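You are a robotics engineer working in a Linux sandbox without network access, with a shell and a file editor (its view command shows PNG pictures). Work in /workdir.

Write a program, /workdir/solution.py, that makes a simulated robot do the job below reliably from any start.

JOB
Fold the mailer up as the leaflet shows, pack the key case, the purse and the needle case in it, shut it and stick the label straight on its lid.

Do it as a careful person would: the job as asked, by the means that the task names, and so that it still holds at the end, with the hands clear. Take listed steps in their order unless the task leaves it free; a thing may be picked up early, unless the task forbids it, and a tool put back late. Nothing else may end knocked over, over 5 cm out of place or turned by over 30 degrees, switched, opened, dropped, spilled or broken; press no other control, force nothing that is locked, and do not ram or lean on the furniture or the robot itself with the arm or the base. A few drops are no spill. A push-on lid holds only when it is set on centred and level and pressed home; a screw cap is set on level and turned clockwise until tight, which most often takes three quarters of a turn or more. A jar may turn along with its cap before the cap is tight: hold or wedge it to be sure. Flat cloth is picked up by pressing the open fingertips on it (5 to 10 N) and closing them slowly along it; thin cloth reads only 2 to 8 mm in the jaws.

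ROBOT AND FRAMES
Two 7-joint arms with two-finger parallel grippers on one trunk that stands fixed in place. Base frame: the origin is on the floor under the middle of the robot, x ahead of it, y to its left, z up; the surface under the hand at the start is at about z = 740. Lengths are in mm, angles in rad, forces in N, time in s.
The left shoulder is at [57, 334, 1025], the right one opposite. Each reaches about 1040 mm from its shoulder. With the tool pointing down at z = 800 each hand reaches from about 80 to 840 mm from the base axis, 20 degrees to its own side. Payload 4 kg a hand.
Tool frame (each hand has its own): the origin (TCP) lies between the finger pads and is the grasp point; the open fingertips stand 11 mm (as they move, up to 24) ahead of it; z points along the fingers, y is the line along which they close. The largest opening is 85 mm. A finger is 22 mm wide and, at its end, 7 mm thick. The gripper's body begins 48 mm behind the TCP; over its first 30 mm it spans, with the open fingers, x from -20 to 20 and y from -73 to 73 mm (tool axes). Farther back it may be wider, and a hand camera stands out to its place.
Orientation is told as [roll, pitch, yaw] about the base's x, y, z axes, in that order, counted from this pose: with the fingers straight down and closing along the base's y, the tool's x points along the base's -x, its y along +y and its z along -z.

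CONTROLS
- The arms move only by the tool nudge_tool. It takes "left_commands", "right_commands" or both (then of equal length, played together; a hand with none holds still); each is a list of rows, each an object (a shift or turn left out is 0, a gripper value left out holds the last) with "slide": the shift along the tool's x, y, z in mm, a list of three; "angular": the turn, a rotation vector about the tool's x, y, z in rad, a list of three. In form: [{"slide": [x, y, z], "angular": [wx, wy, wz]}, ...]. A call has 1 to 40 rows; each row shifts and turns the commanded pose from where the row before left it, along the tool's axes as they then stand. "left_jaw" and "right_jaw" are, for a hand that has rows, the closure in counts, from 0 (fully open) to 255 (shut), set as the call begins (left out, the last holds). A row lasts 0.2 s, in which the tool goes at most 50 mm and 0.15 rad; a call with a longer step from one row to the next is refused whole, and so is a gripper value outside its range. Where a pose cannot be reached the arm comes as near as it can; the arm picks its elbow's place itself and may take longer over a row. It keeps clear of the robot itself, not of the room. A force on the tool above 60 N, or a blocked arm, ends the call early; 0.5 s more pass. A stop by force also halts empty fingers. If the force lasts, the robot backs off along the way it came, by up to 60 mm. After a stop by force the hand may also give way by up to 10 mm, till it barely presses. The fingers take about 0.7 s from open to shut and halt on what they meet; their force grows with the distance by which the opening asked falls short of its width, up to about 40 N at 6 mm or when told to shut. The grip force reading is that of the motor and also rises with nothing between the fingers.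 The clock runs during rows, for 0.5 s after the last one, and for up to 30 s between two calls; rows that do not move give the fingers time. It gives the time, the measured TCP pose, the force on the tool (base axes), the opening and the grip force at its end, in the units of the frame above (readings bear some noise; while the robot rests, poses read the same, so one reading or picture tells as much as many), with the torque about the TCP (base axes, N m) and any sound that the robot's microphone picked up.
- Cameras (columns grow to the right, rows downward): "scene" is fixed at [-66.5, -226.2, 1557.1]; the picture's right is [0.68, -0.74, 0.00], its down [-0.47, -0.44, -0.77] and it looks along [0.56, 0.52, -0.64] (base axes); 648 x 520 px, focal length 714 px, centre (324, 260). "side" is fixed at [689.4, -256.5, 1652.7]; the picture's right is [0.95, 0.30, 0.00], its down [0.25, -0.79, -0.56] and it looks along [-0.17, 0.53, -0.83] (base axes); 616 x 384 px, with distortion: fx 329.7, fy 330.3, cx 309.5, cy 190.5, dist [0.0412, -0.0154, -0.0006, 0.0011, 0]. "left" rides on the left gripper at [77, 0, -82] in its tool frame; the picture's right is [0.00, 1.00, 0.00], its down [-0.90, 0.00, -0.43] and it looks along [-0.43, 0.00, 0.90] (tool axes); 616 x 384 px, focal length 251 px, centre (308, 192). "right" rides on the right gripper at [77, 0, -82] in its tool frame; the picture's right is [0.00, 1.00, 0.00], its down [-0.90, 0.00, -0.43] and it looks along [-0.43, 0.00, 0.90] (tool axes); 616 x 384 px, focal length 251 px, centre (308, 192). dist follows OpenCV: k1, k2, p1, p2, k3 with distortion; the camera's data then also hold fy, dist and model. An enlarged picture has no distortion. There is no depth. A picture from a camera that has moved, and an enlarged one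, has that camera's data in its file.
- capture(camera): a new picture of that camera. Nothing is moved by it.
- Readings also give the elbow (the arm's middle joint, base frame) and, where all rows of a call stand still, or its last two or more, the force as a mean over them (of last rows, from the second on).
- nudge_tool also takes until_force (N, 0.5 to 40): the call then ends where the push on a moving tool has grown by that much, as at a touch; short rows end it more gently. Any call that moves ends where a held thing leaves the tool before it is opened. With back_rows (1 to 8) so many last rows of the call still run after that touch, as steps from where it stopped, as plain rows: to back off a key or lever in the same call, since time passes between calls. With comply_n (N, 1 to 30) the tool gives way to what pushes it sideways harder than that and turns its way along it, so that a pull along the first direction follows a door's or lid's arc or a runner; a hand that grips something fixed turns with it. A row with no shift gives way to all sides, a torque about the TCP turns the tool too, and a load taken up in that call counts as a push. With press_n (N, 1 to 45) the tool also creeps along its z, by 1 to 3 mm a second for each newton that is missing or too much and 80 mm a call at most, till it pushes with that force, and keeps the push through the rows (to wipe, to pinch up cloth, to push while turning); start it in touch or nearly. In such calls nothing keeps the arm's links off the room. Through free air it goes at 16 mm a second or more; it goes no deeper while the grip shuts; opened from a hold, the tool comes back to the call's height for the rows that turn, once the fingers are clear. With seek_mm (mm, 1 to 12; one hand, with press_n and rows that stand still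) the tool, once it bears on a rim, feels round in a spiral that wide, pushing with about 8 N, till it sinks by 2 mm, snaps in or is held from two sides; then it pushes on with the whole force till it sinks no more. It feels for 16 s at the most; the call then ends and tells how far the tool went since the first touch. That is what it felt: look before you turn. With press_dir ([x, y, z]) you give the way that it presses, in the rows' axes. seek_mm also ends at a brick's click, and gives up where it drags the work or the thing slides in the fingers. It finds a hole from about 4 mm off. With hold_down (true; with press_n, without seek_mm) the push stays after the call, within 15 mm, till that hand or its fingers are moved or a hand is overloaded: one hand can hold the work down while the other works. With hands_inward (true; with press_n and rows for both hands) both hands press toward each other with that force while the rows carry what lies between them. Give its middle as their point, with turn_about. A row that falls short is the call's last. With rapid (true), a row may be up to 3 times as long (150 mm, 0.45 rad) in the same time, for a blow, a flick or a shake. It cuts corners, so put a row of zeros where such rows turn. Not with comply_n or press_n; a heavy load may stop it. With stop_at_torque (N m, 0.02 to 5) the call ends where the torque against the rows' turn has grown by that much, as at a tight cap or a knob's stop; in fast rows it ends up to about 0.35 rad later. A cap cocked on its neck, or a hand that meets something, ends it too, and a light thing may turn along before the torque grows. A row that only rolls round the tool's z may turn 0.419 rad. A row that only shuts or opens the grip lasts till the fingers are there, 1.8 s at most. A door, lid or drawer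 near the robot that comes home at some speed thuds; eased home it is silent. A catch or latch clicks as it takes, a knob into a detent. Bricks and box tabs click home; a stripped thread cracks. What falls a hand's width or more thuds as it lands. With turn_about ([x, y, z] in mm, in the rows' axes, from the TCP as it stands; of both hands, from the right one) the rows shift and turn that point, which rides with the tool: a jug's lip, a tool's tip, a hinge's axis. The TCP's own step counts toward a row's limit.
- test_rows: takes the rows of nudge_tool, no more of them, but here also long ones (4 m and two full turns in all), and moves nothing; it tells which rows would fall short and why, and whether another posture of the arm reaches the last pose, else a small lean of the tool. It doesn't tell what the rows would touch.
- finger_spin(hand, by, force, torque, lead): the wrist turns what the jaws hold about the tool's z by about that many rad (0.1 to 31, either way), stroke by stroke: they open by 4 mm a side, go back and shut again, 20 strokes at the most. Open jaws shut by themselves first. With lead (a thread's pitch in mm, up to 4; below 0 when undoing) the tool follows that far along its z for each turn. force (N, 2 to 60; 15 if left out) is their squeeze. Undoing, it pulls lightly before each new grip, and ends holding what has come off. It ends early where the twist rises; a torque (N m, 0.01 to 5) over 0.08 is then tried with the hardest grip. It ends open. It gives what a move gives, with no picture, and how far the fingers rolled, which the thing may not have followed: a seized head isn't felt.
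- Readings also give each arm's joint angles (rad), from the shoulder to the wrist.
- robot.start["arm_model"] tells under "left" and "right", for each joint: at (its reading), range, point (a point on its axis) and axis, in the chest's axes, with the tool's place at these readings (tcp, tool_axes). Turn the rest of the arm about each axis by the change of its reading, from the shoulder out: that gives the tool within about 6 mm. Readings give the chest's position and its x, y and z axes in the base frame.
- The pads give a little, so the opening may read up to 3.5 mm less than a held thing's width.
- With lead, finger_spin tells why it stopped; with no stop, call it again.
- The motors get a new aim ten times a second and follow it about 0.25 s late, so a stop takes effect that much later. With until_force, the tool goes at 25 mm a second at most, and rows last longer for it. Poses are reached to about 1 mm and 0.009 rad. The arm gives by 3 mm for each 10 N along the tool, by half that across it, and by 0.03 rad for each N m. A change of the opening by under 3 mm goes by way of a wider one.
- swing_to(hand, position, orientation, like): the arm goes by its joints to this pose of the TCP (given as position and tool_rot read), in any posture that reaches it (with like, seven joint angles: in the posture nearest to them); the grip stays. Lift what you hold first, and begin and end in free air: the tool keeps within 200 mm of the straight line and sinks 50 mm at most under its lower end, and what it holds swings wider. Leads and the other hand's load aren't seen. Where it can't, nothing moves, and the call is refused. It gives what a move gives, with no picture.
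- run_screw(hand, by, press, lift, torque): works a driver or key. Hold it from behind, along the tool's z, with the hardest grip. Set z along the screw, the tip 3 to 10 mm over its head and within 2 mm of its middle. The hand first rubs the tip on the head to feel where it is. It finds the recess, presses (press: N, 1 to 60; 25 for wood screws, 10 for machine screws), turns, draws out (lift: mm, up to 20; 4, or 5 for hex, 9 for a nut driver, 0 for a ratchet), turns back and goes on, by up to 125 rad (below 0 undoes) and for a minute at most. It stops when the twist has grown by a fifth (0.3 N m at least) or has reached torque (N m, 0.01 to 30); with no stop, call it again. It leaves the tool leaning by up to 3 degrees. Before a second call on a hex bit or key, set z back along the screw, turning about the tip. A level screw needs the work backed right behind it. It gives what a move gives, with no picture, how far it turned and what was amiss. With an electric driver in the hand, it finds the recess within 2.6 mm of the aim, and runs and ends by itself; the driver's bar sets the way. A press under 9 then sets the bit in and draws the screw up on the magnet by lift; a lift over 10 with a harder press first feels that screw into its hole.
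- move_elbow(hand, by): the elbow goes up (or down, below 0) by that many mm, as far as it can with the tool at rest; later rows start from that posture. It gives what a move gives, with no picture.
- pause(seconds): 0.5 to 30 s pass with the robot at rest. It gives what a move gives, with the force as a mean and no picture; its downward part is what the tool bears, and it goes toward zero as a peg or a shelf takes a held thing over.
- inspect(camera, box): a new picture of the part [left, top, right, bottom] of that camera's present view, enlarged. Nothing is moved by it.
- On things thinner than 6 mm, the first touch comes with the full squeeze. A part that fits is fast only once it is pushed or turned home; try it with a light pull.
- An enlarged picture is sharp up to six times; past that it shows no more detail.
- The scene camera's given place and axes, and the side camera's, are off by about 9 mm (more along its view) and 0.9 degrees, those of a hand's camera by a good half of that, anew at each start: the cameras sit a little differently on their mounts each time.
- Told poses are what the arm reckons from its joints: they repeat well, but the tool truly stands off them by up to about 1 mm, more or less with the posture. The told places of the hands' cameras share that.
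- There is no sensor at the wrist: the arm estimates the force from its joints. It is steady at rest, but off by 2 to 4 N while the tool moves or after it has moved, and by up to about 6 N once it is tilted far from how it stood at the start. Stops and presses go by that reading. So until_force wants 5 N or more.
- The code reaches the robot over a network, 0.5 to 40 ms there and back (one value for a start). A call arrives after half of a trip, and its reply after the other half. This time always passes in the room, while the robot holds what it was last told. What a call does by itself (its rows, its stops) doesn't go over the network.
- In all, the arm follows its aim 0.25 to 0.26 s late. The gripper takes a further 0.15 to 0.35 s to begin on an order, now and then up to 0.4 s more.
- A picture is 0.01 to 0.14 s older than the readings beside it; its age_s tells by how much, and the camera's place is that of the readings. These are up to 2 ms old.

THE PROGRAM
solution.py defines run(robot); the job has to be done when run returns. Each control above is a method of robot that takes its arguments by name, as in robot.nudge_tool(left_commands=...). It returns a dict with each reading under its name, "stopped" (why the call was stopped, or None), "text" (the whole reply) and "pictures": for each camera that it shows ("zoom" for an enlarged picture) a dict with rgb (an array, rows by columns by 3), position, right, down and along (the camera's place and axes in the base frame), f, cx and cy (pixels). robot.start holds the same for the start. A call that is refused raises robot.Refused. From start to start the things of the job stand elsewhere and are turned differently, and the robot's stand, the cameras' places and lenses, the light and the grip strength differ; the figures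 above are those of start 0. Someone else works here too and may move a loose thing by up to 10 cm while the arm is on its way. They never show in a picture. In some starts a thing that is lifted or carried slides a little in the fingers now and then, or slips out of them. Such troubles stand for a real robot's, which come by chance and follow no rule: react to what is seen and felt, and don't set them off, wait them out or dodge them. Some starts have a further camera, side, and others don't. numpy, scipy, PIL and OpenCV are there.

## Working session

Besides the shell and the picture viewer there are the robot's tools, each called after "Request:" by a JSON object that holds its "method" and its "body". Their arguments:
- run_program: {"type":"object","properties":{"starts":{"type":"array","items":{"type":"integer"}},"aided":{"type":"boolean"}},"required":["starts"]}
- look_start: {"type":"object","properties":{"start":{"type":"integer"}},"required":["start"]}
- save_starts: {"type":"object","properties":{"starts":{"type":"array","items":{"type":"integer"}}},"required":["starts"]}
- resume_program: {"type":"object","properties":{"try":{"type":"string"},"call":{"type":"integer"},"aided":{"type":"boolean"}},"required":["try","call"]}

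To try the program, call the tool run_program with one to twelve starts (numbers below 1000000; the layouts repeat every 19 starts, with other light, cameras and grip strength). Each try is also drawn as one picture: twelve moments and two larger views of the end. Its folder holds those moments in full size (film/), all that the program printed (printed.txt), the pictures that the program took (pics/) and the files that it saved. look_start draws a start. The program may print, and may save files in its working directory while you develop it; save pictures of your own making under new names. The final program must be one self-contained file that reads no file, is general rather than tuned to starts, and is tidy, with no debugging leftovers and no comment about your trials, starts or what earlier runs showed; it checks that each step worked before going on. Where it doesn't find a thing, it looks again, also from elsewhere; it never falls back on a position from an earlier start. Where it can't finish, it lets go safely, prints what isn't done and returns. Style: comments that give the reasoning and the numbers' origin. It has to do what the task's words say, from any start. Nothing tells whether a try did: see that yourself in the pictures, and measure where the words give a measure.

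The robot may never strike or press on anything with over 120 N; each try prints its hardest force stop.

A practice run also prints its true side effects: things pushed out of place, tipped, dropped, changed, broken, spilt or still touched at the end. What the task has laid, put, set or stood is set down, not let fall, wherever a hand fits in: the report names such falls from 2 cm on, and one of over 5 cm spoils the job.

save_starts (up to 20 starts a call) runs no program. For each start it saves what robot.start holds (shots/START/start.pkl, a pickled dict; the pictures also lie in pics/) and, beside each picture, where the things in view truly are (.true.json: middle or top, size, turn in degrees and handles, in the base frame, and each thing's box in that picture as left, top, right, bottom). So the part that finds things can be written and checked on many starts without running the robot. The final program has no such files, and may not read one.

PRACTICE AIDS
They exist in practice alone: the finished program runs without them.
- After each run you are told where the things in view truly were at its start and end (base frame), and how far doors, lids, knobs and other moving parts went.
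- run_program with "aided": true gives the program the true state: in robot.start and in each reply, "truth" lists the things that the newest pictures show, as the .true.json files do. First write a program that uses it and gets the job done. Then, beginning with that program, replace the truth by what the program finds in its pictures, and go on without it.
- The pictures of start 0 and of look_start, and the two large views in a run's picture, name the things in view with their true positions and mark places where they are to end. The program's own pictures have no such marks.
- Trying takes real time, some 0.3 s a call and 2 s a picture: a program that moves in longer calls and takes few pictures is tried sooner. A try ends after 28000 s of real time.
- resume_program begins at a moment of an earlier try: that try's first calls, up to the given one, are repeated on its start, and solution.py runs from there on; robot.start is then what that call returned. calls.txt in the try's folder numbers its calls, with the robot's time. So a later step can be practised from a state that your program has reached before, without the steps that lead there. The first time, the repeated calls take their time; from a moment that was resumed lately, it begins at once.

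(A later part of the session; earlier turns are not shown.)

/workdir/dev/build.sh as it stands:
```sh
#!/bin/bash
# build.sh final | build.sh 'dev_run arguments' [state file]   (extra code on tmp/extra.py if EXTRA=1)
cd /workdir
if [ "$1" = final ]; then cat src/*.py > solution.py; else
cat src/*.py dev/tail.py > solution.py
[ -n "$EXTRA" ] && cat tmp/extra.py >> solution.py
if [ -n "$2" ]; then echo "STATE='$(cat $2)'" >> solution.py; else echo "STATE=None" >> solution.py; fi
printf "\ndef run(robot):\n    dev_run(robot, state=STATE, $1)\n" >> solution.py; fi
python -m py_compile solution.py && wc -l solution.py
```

```bash
cd /workdir && dev/build.sh "" && wc -l solution.py src/*
```

```text
1996 solution.py
  1996 solution.py
   297 src/a_motion.py
   164 src/b_model.py
   355 src/c_vision.py
   114 src/d_poses.py
   150 src/e_plan.py
   728 src/f_job.py
  3804 total
```

```bash
cd /workdir && cat src/a_motion.py src/b_model.py
```

```text
import contextlib
import itertools
import re

import cv2
import numpy as np
from scipy.spatial.transform import Rotation

HANDS = ('left', 'right')
SIDE = {'left': -1, 'right': 1}
SHOULDER = {'left': np.array([60., 327, 1025]), 'right': np.array([60., -327, 1025])}
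TABLE = 740.0
TIP = 24.0            # the shut fingertips stand this far ahead of the TCP
WRIST = 331.0         # and this far ahead of the wrist
CARD = 3.0            # thickness of the board; its creases lie at half of that


class Failed(Exception):
    """A step that could not be done."""


def attempts(failure, count=3):
    """Counts the tries of a step; a loop over them that is never left early fails."""
    yield from range(count)
    raise Failed(failure)


def sind(a):
    return np.sin(np.radians(a))


def cosd(a):
    return np.cos(np.radians(a))


def vec(*a):
    return np.array(a, float)


def unit(v):
    return np.asarray(v, float) / np.linalg.norm(v)


def dot(a, b):
    return (a * b).sum(-1)


def wrap(a, period=360.0):
    return (a + period / 2) % period - period / 2


def turn(rotvec):
    return cv2.Rodrigues(np.asarray(rotvec, float))[0]


def turn_z(a):
    return turn([0, 0, np.radians(a)])


# A pose is six numbers: where the shut fingertips are (x, y, z), how many degrees the hand
# leans from upright toward x and toward y, and the bearing of the tool's x (the camera's side).
# Poses are blended number by number, so the wrist always turns the way that is meant.

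def axes_of(pose):
    return turn(np.radians([-pose[4], pose[3], 0])) @ turn_z(pose[5]) @ np.diag([1., -1, -1])


def tcp_of(pose):
    return pose[:3] - TIP * axes_of(pose)[:, 2]


def pose_from(tcp, axes, near_spin):
    up = -axes[:, 2]
    lean = up[:2] / max(np.hypot(*up[:2]), 1e-9) * np.degrees(np.arccos(np.clip(up[2], -1, 1)))
    x = turn(np.radians([lean[1], -lean[0], 0])) @ axes[:, 0]
    spin = near_spin + wrap(np.degrees(np.arctan2(x[1], x[0])) - near_spin)
    return np.r_[tcp + TIP * axes[:, 2], lean, spin]


def wrist_of(pose):
    return pose[:3] - WRIST * axes_of(pose)[:, 2]


def stretch(hand, pose):
    """How far the wrist is from the shoulder. The elbow allows 240 to 734 mm."""
    return np.linalg.norm(wrist_of(pose) - SHOULDER[hand])


def excess(value, limit, scale):
    """A cost that is 0 up to the limit, and 1 at `scale` beyond it."""
    return (np.maximum(0.0, value - limit) / scale) ** 2


def stretch_cost(distance):
    return excess(np.abs(distance - 487), 232, 5)      # keeps 15 mm from the elbow's limits


def strain(hand, *poses):
    return sum(stretch_cost(stretch(hand, pose)) for pose in poses)


def shortening(opening):
    """How much farther back the fingertips stand than when shut: 13 mm when wide open."""
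    return 13 * (opening / 85) ** 2.2


def raised(pose, dz):
    return pose + vec(0, 0, dz, 0, 0, 0)


def swung(pose, pivot, degrees):
    """The pose turned about a point by a rotation vector."""
    rotation = turn(np.radians(degrees))
    return pose_from(pivot + rotation @ (tcp_of(pose) - pivot), rotation @ axes_of(pose), pose[5])


# Corners of the shut fingers' end, from the tip, in tool axes: the pads and their backing.
TIP_CORNERS = np.array([[sx * x, sy * y, z] for x, y, z in ((11, 6.3, 0), (7, 12.5, -6.5))
                        for sx in (-1, 1) for sy in (-1, 1)])


def touching(point, normal, hold, pads_only=False):
    """The pose in which the fingers' foremost corner along `normal` lies at `point`.

    `hold` is (lean, lean, spin). Across the normal, level, the fingers stay centred on the point.
    """
    corners = (TIP_CORNERS[:4] if pads_only else TIP_CORNERS) @ axes_of(np.r_[0, 0, 0, hold]).T
    depth = corners @ unit(normal)
    weight = np.exp((depth - depth.max()) / 0.5)
    offset = weight @ corners / weight.sum()
    offset += unit(normal) * (depth.max() - offset @ unit(normal))
    across = np.cross(normal, [0, 0, 1])
    if np.linalg.norm(across) > 1e-3:
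        offset -= unit(across) * (offset @ unit(across))
    else:
        offset[:2] = 0
    return np.r_[point - offset, hold]


class Arms:
    """Both arms: turns lists of poses into the rows of nudge_tool."""

    def __init__(self, robot):
        self.robot = robot
        self.reading = robot.start
        self.heard = []
        self.ahead = {}      # what is left of the last move
        self.aim = {hand: self.pose(hand, 90.0) for hand in HANDS}

    def note(self, reply):
        if 'left_position' in reply:
            self.reading = reply
        self.heard += re.findall(r'[^\n]*(?:click|thud|crack|sound)[^\n]*', reply['text'])
        return reply

    def pose(self, hand, near_spin=None):
        axes = Rotation.from_euler('xyz', self.reading[hand + '_tool_rot']).as_matrix() @ np.diag([-1., 1, -1])
        return pose_from(np.array(self.reading[hand + '_position'], float), axes,
                         self.aim[hand][5] if near_spin is None else near_spin)

    def force(self, hand):
        return np.array(self.reading[hand + '_contact_force'], float)

    def width(self, hand):
        return self.reading[hand + '_grip_width']

    def rows(self, paths, speed, spin_rate):
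        """Rows for hands that pass their n-th poses together, and the pose that each row heads for."""
        at = {hand: self.aim[hand] for hand in paths}
        rows, legs = {hand: [] for hand in paths}, []
        for leg in range(max(map(len, paths.values()))):
            goal = {hand: path[min(leg, len(path) - 1)] for hand, path in paths.items()}
            seconds = 0.0
            for hand in paths:
                change = np.abs(goal[hand] - at[hand])
                # A row turns 0.15 rad at most (43 degrees a second), a pure roll 0.419 rad.
                rate = spin_rate or (115.0 if change[:5].max() < 1e-6 else 42.0)
                seconds = max(seconds, np.linalg.norm(tcp_of(goal[hand]) - tcp_of(at[hand])) / speed,
                              (np.hypot(*change[3:5]) + change[5]) / rate)
            count = max(1, int(np.ceil(seconds / 0.2 - 1e-6)))     # a row lasts 0.2 s
            for hand in paths:
                steps = np.linspace(at[hand], goal[hand], count + 1)
                for a, b in zip(steps, steps[1:]):
                    axes = axes_of(a)
                    rows[hand].append({'slide': (axes.T @ (tcp_of(b) - tcp_of(a))).tolist(),
                                       'angular': Rotation.from_matrix(axes.T @ axes_of(b)).as_rotvec().tolist()})
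            at, legs = goal, legs + [leg] * count
        return rows, legs

    def reaches(self, hand, path):
        """Whether the arm gets to the end of the path."""
        rows = self.rows({hand: path}, speed=400, spin_rate=100)[0][hand]
        short = re.search(r'fall short: ([^(]*)', self.robot.test_rows(**{hand + '_commands': rows})['text'])
        return not short or str(len(rows)) not in re.findall(r'\d+', short[1])

    def play(self, paths, speed, spin_rate, wait, free, options):
        """Sends the rows, 40 to a call; gives why they were stopped, or None, and the poses not yet passed.

        The elbow drifts by nearly half of what the hand turns, and furniture stands beside it,
        so a free move is cut after each 50 degrees to set it right.
        """
        rows, legs = self.rows(paths, speed, spin_rate)
        turned = np.cumsum([max(np.linalg.norm(row['angular']) for row in pair) for pair in zip(*rows.values())])
        pieces = int(np.degrees(turned[-1]) / 50) + 1 if free else 1
        cuts = sorted({*range(0, len(legs) + wait, 40), len(legs) + wait,
                       *np.searchsorted(turned, turned[-1] * np.arange(1, pieces) / pieces).tolist()})
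        for first, last in zip(cuts, cuts[1:]):
            for hand in paths if free and first else ():
                self.lift_elbow(hand, inward=200)
            reply = self.note(self.robot.nudge_tool(**options, **{
                hand + '_commands': (steps + [{'slide': [0, 0, 0]}] * wait)[first:last] for hand, steps in rows.items()}))
            short = re.search(r'.*short by.*', reply['text'])
            stopped = reply['stopped'] or (short and short[0])
            if stopped:
                row = re.search(r'row (\d+)', stopped)
                leg = legs[min(first + int(row[1]), len(legs)) - 1] if row else legs[-1]
                return stopped, {hand: path[min(leg, len(path) - 1):] for hand, path in paths.items()}
        return None, {hand: path[-1:] for hand, path in paths.items()}

    def move(self, paths, speed=200.0, spin_rate=None, jaws=None, wait=0, loaded=False, **options):
        """Moves hands along {hand: [poses]}; jaws is {hand: opening in mm}.

        The arm is soft, so under load (`loaded`) the aim, not the reading, is where the next
        move starts from. Returns why the move was stopped, or None.
        """
        for hand, opening in (jaws or {}).items():      # a count is 0.336 mm
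            options[hand + '_jaw'] = int(np.clip(round((85.3 - opening) / 0.336), 0, 255)) if opening else 255
        self.ahead = {hand: [np.asarray(p, float) for p in path] for hand, path in paths.items()}
        nearest = np.inf
        for _ in range(40):
            count = max(map(len, self.ahead.values()))
            stopped, self.ahead = self.play(self.ahead, speed, spin_rate, wait, not loaded, options)
            miss = 0.0
            for hand, path in self.ahead.items():
                now = self.pose(hand, path[0][5])
                off = np.linalg.norm((now - path[0]) * (1, 1, 1, 2, 2, 2))
                self.aim[hand] = now if stopped or 'press_n' in options or (off > 2 and not loaded) else path[0]
                miss = max(miss, off)
            if stopped and 'short by' in stopped:
                # The arm keeps heading for a pose while it gets nearer to it; within 25 mm that will do.
                if miss < nearest - 3 or max(map(len, self.ahead.values())) < count:
                    nearest = miss
                elif miss > 25:
                    return stopped
                elif count == 1:
                    return None
                else:
                    self.ahead, nearest = {hand: path[1:] or path for hand, path in self.ahead.items()}, np.inf
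            elif stopped and 'left the tool' in stopped:      # card that lay against both fingers counts as held
                wait //= 2
            else:
                break
        return stopped

    def go(self, paths, **options):
        """A move that has to get through."""
        stopped = self.move(paths, **options)
        if stopped:
            raise Failed('a move was stopped: ' + stopped[:90])

    def wait(self, seconds):
        self.note(self.robot.pause(seconds=seconds))

    def lift_elbow(self, hand, inward=70):
        """The elbow drifts sideways as the wrist turns and stays there, where it may bar the other arm."""
        outward = SIDE[hand] * unit(np.cross(wrist_of(self.pose(hand)) - SHOULDER[hand], [0, 0, 1]))
        if not -inward < (self.reading[hand + '_elbow'] - SHOULDER[hand]) @ outward < 70:
            self.note(self.robot.move_elbow(hand=hand, by=300))

    def unflip(self, hand):
        """A wrist that has gone through its straight position soon meets a joint's limit; this turns it back.

        It is done high up, with the hand nearly along the forearm, where the swing hardly moves it.
        """
        joints, here, s = self.reading[hand + '_joint angles'], self.aim[hand], SIDE[hand]
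        if joints[5] > 0 and abs(joints[4]) < 1.5:
            return
        bearing = {'left': 20, 'right': 35}[hand]
        ahead = vec(cosd(bearing), sind(bearing))
        high = np.r_[SHOULDER[hand][:2] + 630 * ahead, TABLE + 445, -55 * ahead, bearing]
        over = raised(here, max(0, TABLE + 300 - here[2]))
        self.move({hand: [over, np.r_[high[:5], here[5]]]}, speed=240)
        for attempt in attempts(f'the {hand} wrist could not be turned back', 6):      # the search for a way may fail
            spin = bearing + (0, 30, -30)[attempt % 3]
            goal = np.r_[raised(high, 15 * attempt)[:5], spin]
            angles = Rotation.from_matrix(axes_of(goal) @ np.diag([-1., 1, -1])).as_euler('xyz')
            with contextlib.suppress(self.robot.Refused):
                self.note(self.robot.swing_to(hand=hand, position=tcp_of(goal).tolist(), orientation=angles.tolist(),
                                              like=[s * float(np.radians(bearing)), 0.2, 0, 1.6, 0, 0.4, 0]))
                break
        self.aim[hand] = self.pose(hand, spin)
        self.go({hand: [np.r_[over[:5], spin]]}, speed=240)

    def press(self, hand, newtons, direction=(0, 0, -1), path=None, wait=3, **options):
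        way = axes_of(self.aim[hand]).T @ unit(direction)
        return self.move({hand: path or [self.aim[hand]]}, wait=wait, press_n=newtons,
                         press_dir=way.tolist(), **options)


# ---------------------------------------------------------------------------- the things

def rectangle(u0, u1, v0, v1):
    return [(u0, v0), (u1, v0), (u1, v1), (u0, v1)]


# Length, width and height of the things to pack, the longest first.
ITEMS = {'key case': (95, 48, 17), 'purse': (76, 52, 18), 'needle case': (70, 40, 16)}
# The label lies on top of its feeder and juts out by 23 mm. Outlines are from the label's middle.
LABEL, LABEL_HEIGHT = rectangle(-46, 46, -46, 46), 75.0
FEEDER, FEEDER_ROOM = rectangle(-60, 60, -23, 96), rectangle(-80, 80, -60, 116)


def item_outline(name, margin=0):
    u, v = vec(*ITEMS[name][:2]) / 2 + margin
    return rectangle(-u, u, -v, v)


def both_sides(points):
    return points + [(-u, v) for u, v in points[::-1]]


# The blank, measured flat: u to the right and v toward the lid, from the middle of the bottom.
# Each panel: the panel it hangs on, a point of its crease, the way it points, its outline.
PANELS = {
    'bottom': (None, None, None, both_sides([(98.2, -61.4), (98.2, 61.4)])),
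    'front': ('bottom', (0, -61.4), (0, -1), both_sides(
        [(0.1, -119.5), (7.8, -122.7), (11, -130.5), (95, -130.5), (95, -61.4)])),
    'back': ('bottom', (0, 61.4), (0, 1), both_sides([(95, 61.4), (95, 130.2)])),
    'lid': ('back', (0, 130.2), (0, 1), both_sides([(87, 130.2), (87, 249.6)])),
    'flap': ('lid', (0, 249.6), (0, 1), both_sides(
        [(82.5, 249.6), (82.5, 289), (79.5, 300), (71.5, 308.5), (60, 311.5)])),
}
EAR = [(95, 65), (148.5, 65), (152.5, 69), (152.5, 113.5), (127.5, 127), (95, 128.3)]
SIDE_PANELS = {
    'outer': ('bottom', 98.2, [(98.2, -63.5), (167.3, -63.5), (167.3, 63.5), (98.2, 63.5)]),
    'top': ('outer', 167.3, [(167.3, -59.5), (174.1, -59.5), (174.1, 59.5), (167.3, 59.5)]),
    'inner': ('top', 174.1, [(174.1, -59.5), (242, -56.5), (242, -44), (245, -44), (245, -22), (242, -22),
                             (242, 22), (245, 22), (245, 44), (242, 44), (242, 56.5), (174.1, 59.5)]),
    'front ear': ('front', 95, [(u, -v) for u, v in EAR[::-1]]),
    'back ear': ('back', 95, EAR),
    'wing': ('lid', 87, [(87, 132), (103, 136), (125, 151), (140, 167), (149, 184), (149, 224), (87, 246)]),
}
OTHER = {'left': 'right', 'right': 'left'}
END = {'front': -1, 'back': 1}
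PANELS.update({
    f'{side} {name}': (parent if parent in PANELS else f'{side} {parent}', (s * crease, 0), (s, 0),
                       [(s * u, v) for u, v in outline][::s])
    for side, s in SIDE.items() for name, (parent, crease, outline) in SIDE_PANELS.items()})
BLANK = [panel[3] for panel in PANELS.values()]


def panel_frames(angles):
    """For each panel, the turn and shift that take its flat outline to its folded place."""
    frames = {'bottom': (np.eye(3), vec(0, 0, CARD / 2))}
    for name, (parent, point, way, _) in PANELS.items():
        if parent:
            fold = turn(np.radians(angles.get(name, 0.0)) * vec(way[1], -way[0], 0))
            axes, shift = frames[parent]
            point = vec(*point, 0)
            frames[name] = axes @ fold, shift + axes @ (point - fold @ point)
    return frames


def along_outline(outline, spacing):
    """Points along an anticlockwise outline, and the outward direction at each."""
    corners = np.array([(u, v, 0) for u, v in outline], float)
    points, outward = [], []
    for a, b in zip(corners, np.roll(corners, -1, 0)):
        count = int(round(np.linalg.norm(b - a) / spacing))
        points += [a + (b - a) * (i + 0.5) / count for i in range(count)]
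        outward += [np.cross(unit(b - a), [0, 0, 1])] * count
    return np.array(points), np.array(outward)


def flat_map():
    """The number of the panel at each mm of the flat blank, -1 beside it; the middle is at 320, 320."""
    numbers = np.full((640, 640), -1, np.int16)
    for k, outline in enumerate(BLANK):
        cv2.fillPoly(numbers, [np.int32((np.array(outline) + 320) * 16)], k, shift=4)
    return numbers


FLAT_MAP = flat_map()
RIMS = [along_outline(outline, 6) for outline in BLANK]
RIM_PANEL = np.concatenate([np.full(len(points), k) for k, (points, _) in enumerate(RIMS)])
RIM_POINTS, RIM_OUTWARD = (np.vstack(part) for part in zip(*RIMS))


class Place:
    """A level frame: a point and a turn about the upright, in degrees."""

    def __init__(self, x, y, yaw, z=TABLE):
        self.centre, self.yaw = vec(x, y, z), float(yaw)

    def way(self, direction):
        return np.asarray(direction, float) @ turn_z(self.yaw).T

    def point(self, points):
        return self.centre + self.way(points)

    def local(self, points):
        return (points - self.centre) @ turn_z(self.yaw)

    def out(self, pose):
        """A pose in this frame, given in the robot's."""
        pose = np.asarray(pose, float)
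        return np.r_[self.point(pose[:3]), self.way([*pose[3:5], 0])[:2], pose[5] + self.yaw]

    def into(self, pose):
        return np.r_[self.local(pose[:3]), (vec(*pose[3:5], 0) @ turn_z(self.yaw))[:2], pose[5] - self.yaw]


class Mailer(Place):
    """Where the mailer is believed to lie and how far each crease is folded, in degrees."""

    def __init__(self, x, y, yaw):
        super().__init__(x, y, yaw)
        self.angles = {name: 0.0 for name in PANELS if name != 'bottom'}

    def changed(self, x=0, y=0, yaw=0, **angles):
        other = Mailer(self.centre[0] + x, self.centre[1] + y, self.yaw + yaw)
        other.angles = {**self.angles, **angles}
        return other

    def frames(self):
        axes, shifts = (np.array(part) for part in zip(*panel_frames(self.angles).values()))
        return turn_z(self.yaw) @ axes, self.point(shifts)

    def rim(self):
        """Points along the panels' edges and creases, in the robot's frame."""
        axes, shifts = self.frames()
        return np.einsum('nij,nj->ni', axes[RIM_PANEL], RIM_POINTS) + shifts[RIM_PANEL]

    def first_met(self, eye, points):
        """The number of the first panel on the sight line through each point, -1 for none."""
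        nearest, met = np.full(len(points), np.inf), np.full(len(points), -1)
        for k, (axes, shift) in enumerate(zip(*self.frames())):
            start, rays = (eye - shift) @ axes, (points - eye) @ axes
            reach = -start[2] / np.where(rays[:, 2] == 0, 1e-9, rays[:, 2])
            u, v = np.clip(start[:2] + reach[:, None] * rays[:, :2] + 320.5, 0, 639).astype(int).T
            hit = (reach > 0) & (reach < nearest) & (FLAT_MAP[v, u] == k)
            nearest[hit], met[hit] = reach[hit], k
        return met

    def seen_edges(self, eye):
        """The rim points that show as edges from `eye`.

        Gives their numbers, the shift from the middle of the board to its outline, the
        direction across each edge, and whether more card lies behind it.
        """
        axes, points = self.frames()[0], self.rim()
        normal, outward = axes[RIM_PANEL, :, 2], np.einsum('nij,nj->ni', axes[RIM_PANEL], RIM_OUTWARD)
        across = np.cross(points - eye, np.cross(normal, outward))
        size = np.linalg.norm(across, axis=1)
        across *= (np.where(dot(across, outward) < 0, -1, 1) / size)[:, None]
        distance = np.linalg.norm(points - eye, axis=1)
        behind = self.first_met(eye, points + across * (2.5 + 0.01 * distance)[:, None])
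        alike = (behind >= 0) & (np.abs(dot(axes[behind, :, 2], normal)) > cosd(20))
        shown = (self.first_met(eye, points - 2 * outward) == RIM_PANEL) & ~alike & (size > 0.4 * distance)
        shift = normal * (np.sign(dot(normal, across)) * CARD / 2)[:, None]
        return np.flatnonzero(shown), shift[shown], across[shown], behind[shown] >= 0
```

Request:
{"method": "run_program", "body": {"starts": [57,62,63,64,65,66,67,70,71,72,73,74], "aided": true}}

```text
start 57: the program ran to its end; ended at 922 s after 514 calls; force stops 0; side effects: none; picture: runs/070_start57/film.png
truly, at the start (base frame, mm): mailer middle [414.0, 255.0, 741.0], turned -94.0 degrees; key case middle [347.0, 651.0, 748.0], turned -139.0 degrees; mailer inside top [418.0, 254.0, 743.0], turned -94.0 degrees; purse middle [629.0, 473.0, 749.0], turned 101.0 degrees; needle case middle [630.0, 591.0, 748.0], turned -43.0 degrees; label middle [679.0, -31.0, 815.0], turned -53.0 degrees; mailer right inner wall middle [401.0, 47.0, 741.0], turned to 0.0 degrees (shut 90.0, open 0.0); mailer right wall top middle [403.0, 84.0, 741.0], turned to 0.0 degrees (shut 90.0, open 0.0); mailer right outer wall middle [405.0, 122.0, 741.0], turned to 0.0 degrees (shut 90.0, open 0.0); mailer right front ear middle [312.0, 138.0, 741.0], turned to -0.0 degrees (shut 90.0, open 0.0); mailer right back ear middle [501.0, 126.0, 741.0], turned to 0.0 degrees (shut 90.0, open 0.0); mailer left inner wall middle [427.0, 462.0, 741.0], turned to 0.0 degrees (shut 90.0, open 0.0); leather gusset middle [543.0, -203.0, 805.0], turned -90.0 degrees; mailer front wall middle [318.0, 261.0, 741.0], turned to 0.0 degrees (shut 90.0, open 0.0); mailer left wall top middle [424.0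, 425.0, 741.0], turned to 0.0 degrees (shut 90.0, open 0.0); mailer right lid wing middle [597.0, 130.0, 741.0], turned to 0.0 degrees (shut 90.0, open 0.0)
truly, at the end (base frame, mm): mailer middle [589.0, 229.0, 741.0], turned -96.0 degrees; key case middle [585.0, 231.0, 751.0], turned 174.0 degrees; mailer inside top [593.0, 229.0, 743.0], turned -96.0 degrees; purse middle [588.0, 231.0, 769.0], turned -6.0 degrees; needle case middle [593.0, 229.0, 786.0], turned -9.0 degrees; label middle [587.0, 208.0, 810.0], turned -97.0 degrees; mailer lid middle [590.0, 229.0, 808.0], turned to 91.2 degrees (shut 90.0, open 0.0); mailer left wall top middle [600.0, 324.0, 810.0], turned to 92.2 degrees (shut 90.0, open 0.0); mailer front wall middle [526.0, 236.0, 776.0], turned to 85.7 degrees (shut 90.0, open 0.0); mailer tuck flap middle [531.0, 236.0, 775.0], turned to 88.3 degrees (shut 90.0, open 0.0); mailer right wall top middle [579.0, 135.0, 810.0], turned to 93.7 degrees (shut 90.0, open 0.0); mailer left lid wing middle [600.0, 316.0, 782.0], turned to 88.1 degrees (shut 90.0, open 0.0); mailer left front ear middle [564.0, 328.0, 777.0], turned to 89.5 degrees (shut 90.0, open 0.0); mailer left inner wall middle [600.0, 321.0, 776.0], turned to 88.2 degrees (shut 90.0, open 0.0); mailer right lid wing middle [581.0, 142.0, 782.0], turned to 88.2 degrees (shut 90.0, open 0.0); mailer left outer wall middle [600.0, 327.0, 776.0], turned to 89.6 degrees (shut 90.0, open 0.0)
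truly, parts that move: mailer right inner wall turns from 90 (shut) to 0 (open) degrees: 0 at the start, 0 to 135.9 on the way, 86.6 at the end; mailer right wall top turns from 90 (shut) to 0 (open) degrees: 0 at the start, -0.5 to 94.4 on the way, 93.7 at the end; mailer right outer wall turns from 90 (shut) to 0 (open) degrees: 0 at the start, -0.1 to 90.5 on the way, 89.6 at the end; mailer right front ear turns from 90 (shut) to 0 (open) degrees: -0 at the start, -19 to 145.4 on the way, 89.5 at the end; mailer right back ear turns from 90 (shut) to 0 (open) degrees: 0 at the start, -25.7 to 150.6 on the way, 89.6 at the end; mailer left inner wall turns from 90 (shut) to 0 (open) degrees: 0 at the start, 0 to 139.3 on the way, 88.2 at the end; mailer front wall turns from 90 (shut) to 0 (open) degrees: 0 at the start, 0 to 143.3 on the way, 85.7 at the end; mailer left wall top turns from 90 (shut) to 0 (open) degrees: 0 at the start, -0.4 to 94 on the way, 92.2 at the end
OK t922 real 1715

start 62: the program ran to its end; ended at 927 s after 500 calls; force stops 0; side effects: none; picture: runs/070_start62/film.png
truly, at the start (base frame, mm): mailer middle [472.0, 286.0, 741.0], turned -111.0 degrees; key case middle [408.0, 636.0, 748.0], turned -71.0 degrees; mailer inside top [476.0, 285.0, 743.0], turned -111.0 degrees; purse middle [308.0, 635.0, 749.0], turned -114.0 degrees; needle case middle [553.0, 682.0, 748.0], turned 176.0 degrees; label middle [587.0, 20.0, 815.0], turned -124.0 degrees; mailer left inner wall middle [546.0, 481.0, 742.0], turned to 0.0 degrees (shut 90.0, open 0.0); mailer right inner wall middle [398.0, 92.0, 742.0], turned to 0.0 degrees (shut 90.0, open 0.0); mailer left wall top middle [533.0, 446.0, 742.0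], turned to 0.0 degrees (shut 90.0, open 0.0); mailer right wall top middle [412.0, 126.0, 742.0], turned to 0.0 degrees (shut 90.0, open 0.0); mailer left outer wall middle [519.0, 411.0, 742.0], turned to 0.0 degrees (shut 90.0, open 0.0); mailer left front ear middle [427.0, 434.0, 742.0], turned to 0.0 degrees (shut 90.0, open 0.0); leather gusset middle [543.0, -153.0, 805.0], turned -90.0 degrees; mailer right outer wall middle [425.0, 162.0, 742.0], turned to 0.0 degrees (shut 90.0, open 0.0); pocket wall middle [484.0, -205.0, 805.0], turned -90.0 degrees; leaflet middle [765.0, 653.0, 873.0], turned -80.0 degrees
truly, at the end (base frame, mm): mailer middle [546.0, 245.0, 741.0], turned -99.0 degrees; key case middle [537.0, 246.0, 751.0], turned -8.0 degrees; mailer inside top [550.0, 244.0, 743.0], turned -99.0 degrees; purse middle [535.0, 248.0, 769.0], turned 168.0 degrees; needle case middle [535.0, 244.0, 786.0], turned 167.0 degrees; label middle [587.0, 20.0, 815.0], turned -124.0 degrees; mailer tuck flap middle [550.0, 244.0, 927.0], turned to 74.0 degrees (shut 90.0, open 0.0); mailer lid middle [596.0, 237.0, 868.0], turned to 17.6 degrees (shut 90.0, open 0.0); mailer right lid wing middle [560.0, 140.0, 864.0], turned to 54.9 degrees (shut 90.0, open 0.0); mailer left lid wing middle [594.0, 343.0, 864.0], turned to 47.0 degrees (shut 90.0, open 0.0); mailer right wall top middle [532.0, 151.0, 810.0], turned to 93.9 degrees (shut 90.0, open 0.0); mailer left wall top middle [561.0, 339.0, 810.0], turned to 93.7 degrees (shut 90.0, open 0.0); mailer right back ear middle [567.0, 145.0, 776.0], turned to 89.5 degrees (shut 90.0, open 0.0); mailer back wall middle [609.0, 235.0, 776.0], turned to 86.9 degrees (shut 90.0, open 0.0); mailer right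 outer wall middle [531.0, 148.0, 776.0], turned to 89.6 degrees (shut 90.0, open 0.0); mailer right inner wall middle [532.0, 155.0, 776.0], turned to 85.5 degrees (shut 90.0, open 0.0)
truly, parts that move: mailer left inner wall turns from 90 (shut) to 0 (open) degrees: 0 at the start, 0 to 136.7 on the way, 86.9 at the end; mailer right inner wall turns from 90 (shut) to 0 (open) degrees: 0 at the start, 0 to 137.6 on the way, 85.5 at the end; mailer left wall top turns from 90 (shut) to 0 (open) degrees: 0 at the start, -0.6 to 94.9 on the way, 93.7 at the end; mailer right wall top turns from 90 (shut) to 0 (open) degrees: 0 at the start, -0.8 to 95.2 on the way, 93.9 at the end; mailer left outer wall turns from 90 (shut) to 0 (open) degrees: 0 at the start, 0 to 90.4 on the way, 89.6 at the end; mailer left front ear turns from 90 (shut) to 0 (open) degrees: 0 at the start, -18 to 145.9 on the way, 89.5 at the end; mailer right outer wall turns from 90 (shut) to 0 (open) degrees: 0 at the start, -0.1 to 90.5 on the way, 89.6 at the end; mailer right back ear turns from 90 (shut) to 0 (open) degrees: 0 at the start, -19.9 to 149.5 on the way, 89.5 at the end
FAILED in shut a move was stopped: stopped in row 8 (left hand): the arm was blocked; the commanded pose is now the measured

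start 63: the program ran to its end; ended at 922 s after 515 calls; force stops 0; side effects: or label is still touched; or label does not stay where it was left; picture: runs/070_start63/film.png
truly, at the start (base frame, mm): mailer middle [473.0, 230.0, 741.0], turned -85.0 degrees; key case middle [637.0, 472.0, 748.0], turned -154.0 degrees; mailer inside top [477.0, 230.0, 743.0], turned -85.0 degrees; purse middle [513.0, 636.0, 749.0], turned 64.0 degrees; needle case middle [501.0, 528.0, 748.0], turned -105.0 degrees; label middle [733.0, -69.0, 815.0], turned -87.0 degrees; mailer right front ear middle [390.0, 99.0, 741.0], turned to -0.0 degrees (shut 90.0, open 0.0); mailer right inner wall middle [492.0, 23.0, 741.0], turned to 0.0 degrees (shut 90.0, open 0.0); mailer right wall top middle [488.0, 60.0, 741.0], turned to 0.0 degrees (shut 90.0, open 0.0); mailer right outer wall middle [485.0, 97.0, 741.0], turned to 0.0 degrees (shut 90.0, open 0.0); mailer front wall middle [378.0, 221.0, 741.0], turned to 0.0 degrees (shut 90.0, open 0.0); mailer right back ear middle [579.0, 116.0, 741.0], turned to 0.0 degrees (shut 90.0, open 0.0); mailer left inner wall middle [455.0, 437.0, 741.0], turned to 0.0 degrees (shut 90.0, open 0.0); top frame middle [465.0, -255.0, 761.0], turned -90.0 degrees; mailer left wall top middle [458.0, 400.0, 741.0], turned to 0.0 degrees (shut 90.0, open 0.0); frame rest middle [465.0, -255.0, 748.0], turned -90.0 degrees
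truly, at the end (base frame, mm): mailer middle [598.0, 219.0, 741.0], turned -98.0 degrees; key case middle [590.0, 216.0, 751.0], turned 173.0 degrees; purse middle [594.0, 215.0, 769.0], turned -8.0 degrees; needle case middle [601.0, 214.0, 786.0], turned -8.0 degrees; label middle [650.0, -93.0, 936.0], turned -90.0 degrees; leather gusset middle [643.0, -203.0, 805.0], turned -90.0 degrees; mailer right wall top middle [585.0, 125.0, 810.0], turned to 93.7 degrees (shut 90.0, open 0.0); label feeder middle [767.0, -68.0, 777.0], turned -86.0 degrees; mailer right back ear middle [618.0, 120.0, 774.0], turned to 89.6 degrees (shut 90.0, open 0.0); mailer right lid wing middle [587.0, 132.0, 782.0], turned to 88.1 degrees (shut 90.0, open 0.0); mailer right outer wall middle [585.0, 121.0, 776.0], turned to 89.6 degrees (shut 90.0, open 0.0); mailer right inner wall middle [586.0, 128.0, 776.0], turned to 86.7 degrees (shut 90.0, open 0.0); plain wall middle [695.0, -255.0, 805.0], turned -90.0 degrees; pocket wall middle [584.0, -255.0, 805.0], turned -90.0 degrees; mailer right front ear middle [549.0, 129.0, 777.0], turned to 89.5 degrees (shut 90.0, open 0.0); mailer lid middle [598.0, 219.0, 808.0], turned to 91.1 degrees (shut 90.0, open 0.0)
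truly, parts that move: mailer right front ear turns from 90 (shut) to 0 (open) degrees: -0 at the start, -14.7 to 150.2 on the way, 89.5 at the end; mailer right inner wall turns from 90 (shut) to 0 (open) degrees: 0 at the start, 0 to 136.9 on the way, 86.7 at the end; mailer right wall top turns from 90 (shut) to 0 (open) degrees: 0 at the start, -0.4 to 95 on the way, 93.7 at the end; mailer right outer wall turns from 90 (shut) to 0 (open) degrees: 0 at the start, -0.1 to 90.7 on the way, 89.6 at the end; mailer front wall turns from 90 (shut) to 0 (open) degrees: 0 at the start, 0 to 142 on the way, 85.3 at the end; mailer right back ear turns from 90 (shut) to 0 (open) degrees: 0 at the start, -22.5 to 153.8 on the way, 89.6 at the end; mailer left inner wall turns from 90 (shut) to 0 (open) degrees: 0 at the start, 0 to 137.5 on the way, 88.9 at the end; mailer left wall top turns from 90 (shut) to 0 (open) degrees: 0 at the start, -0.4 to 93.5 on the way, 91 at the end
FAILED in label_lid a move was stopped: stopped in row 6 (right hand): the arm was blocked (hand on the other arm); the commanded

start 64: the program ran to its end; ended at 1011 s after 571 calls; force stops 0; side effects: none; picture: runs/070_start64/film.png
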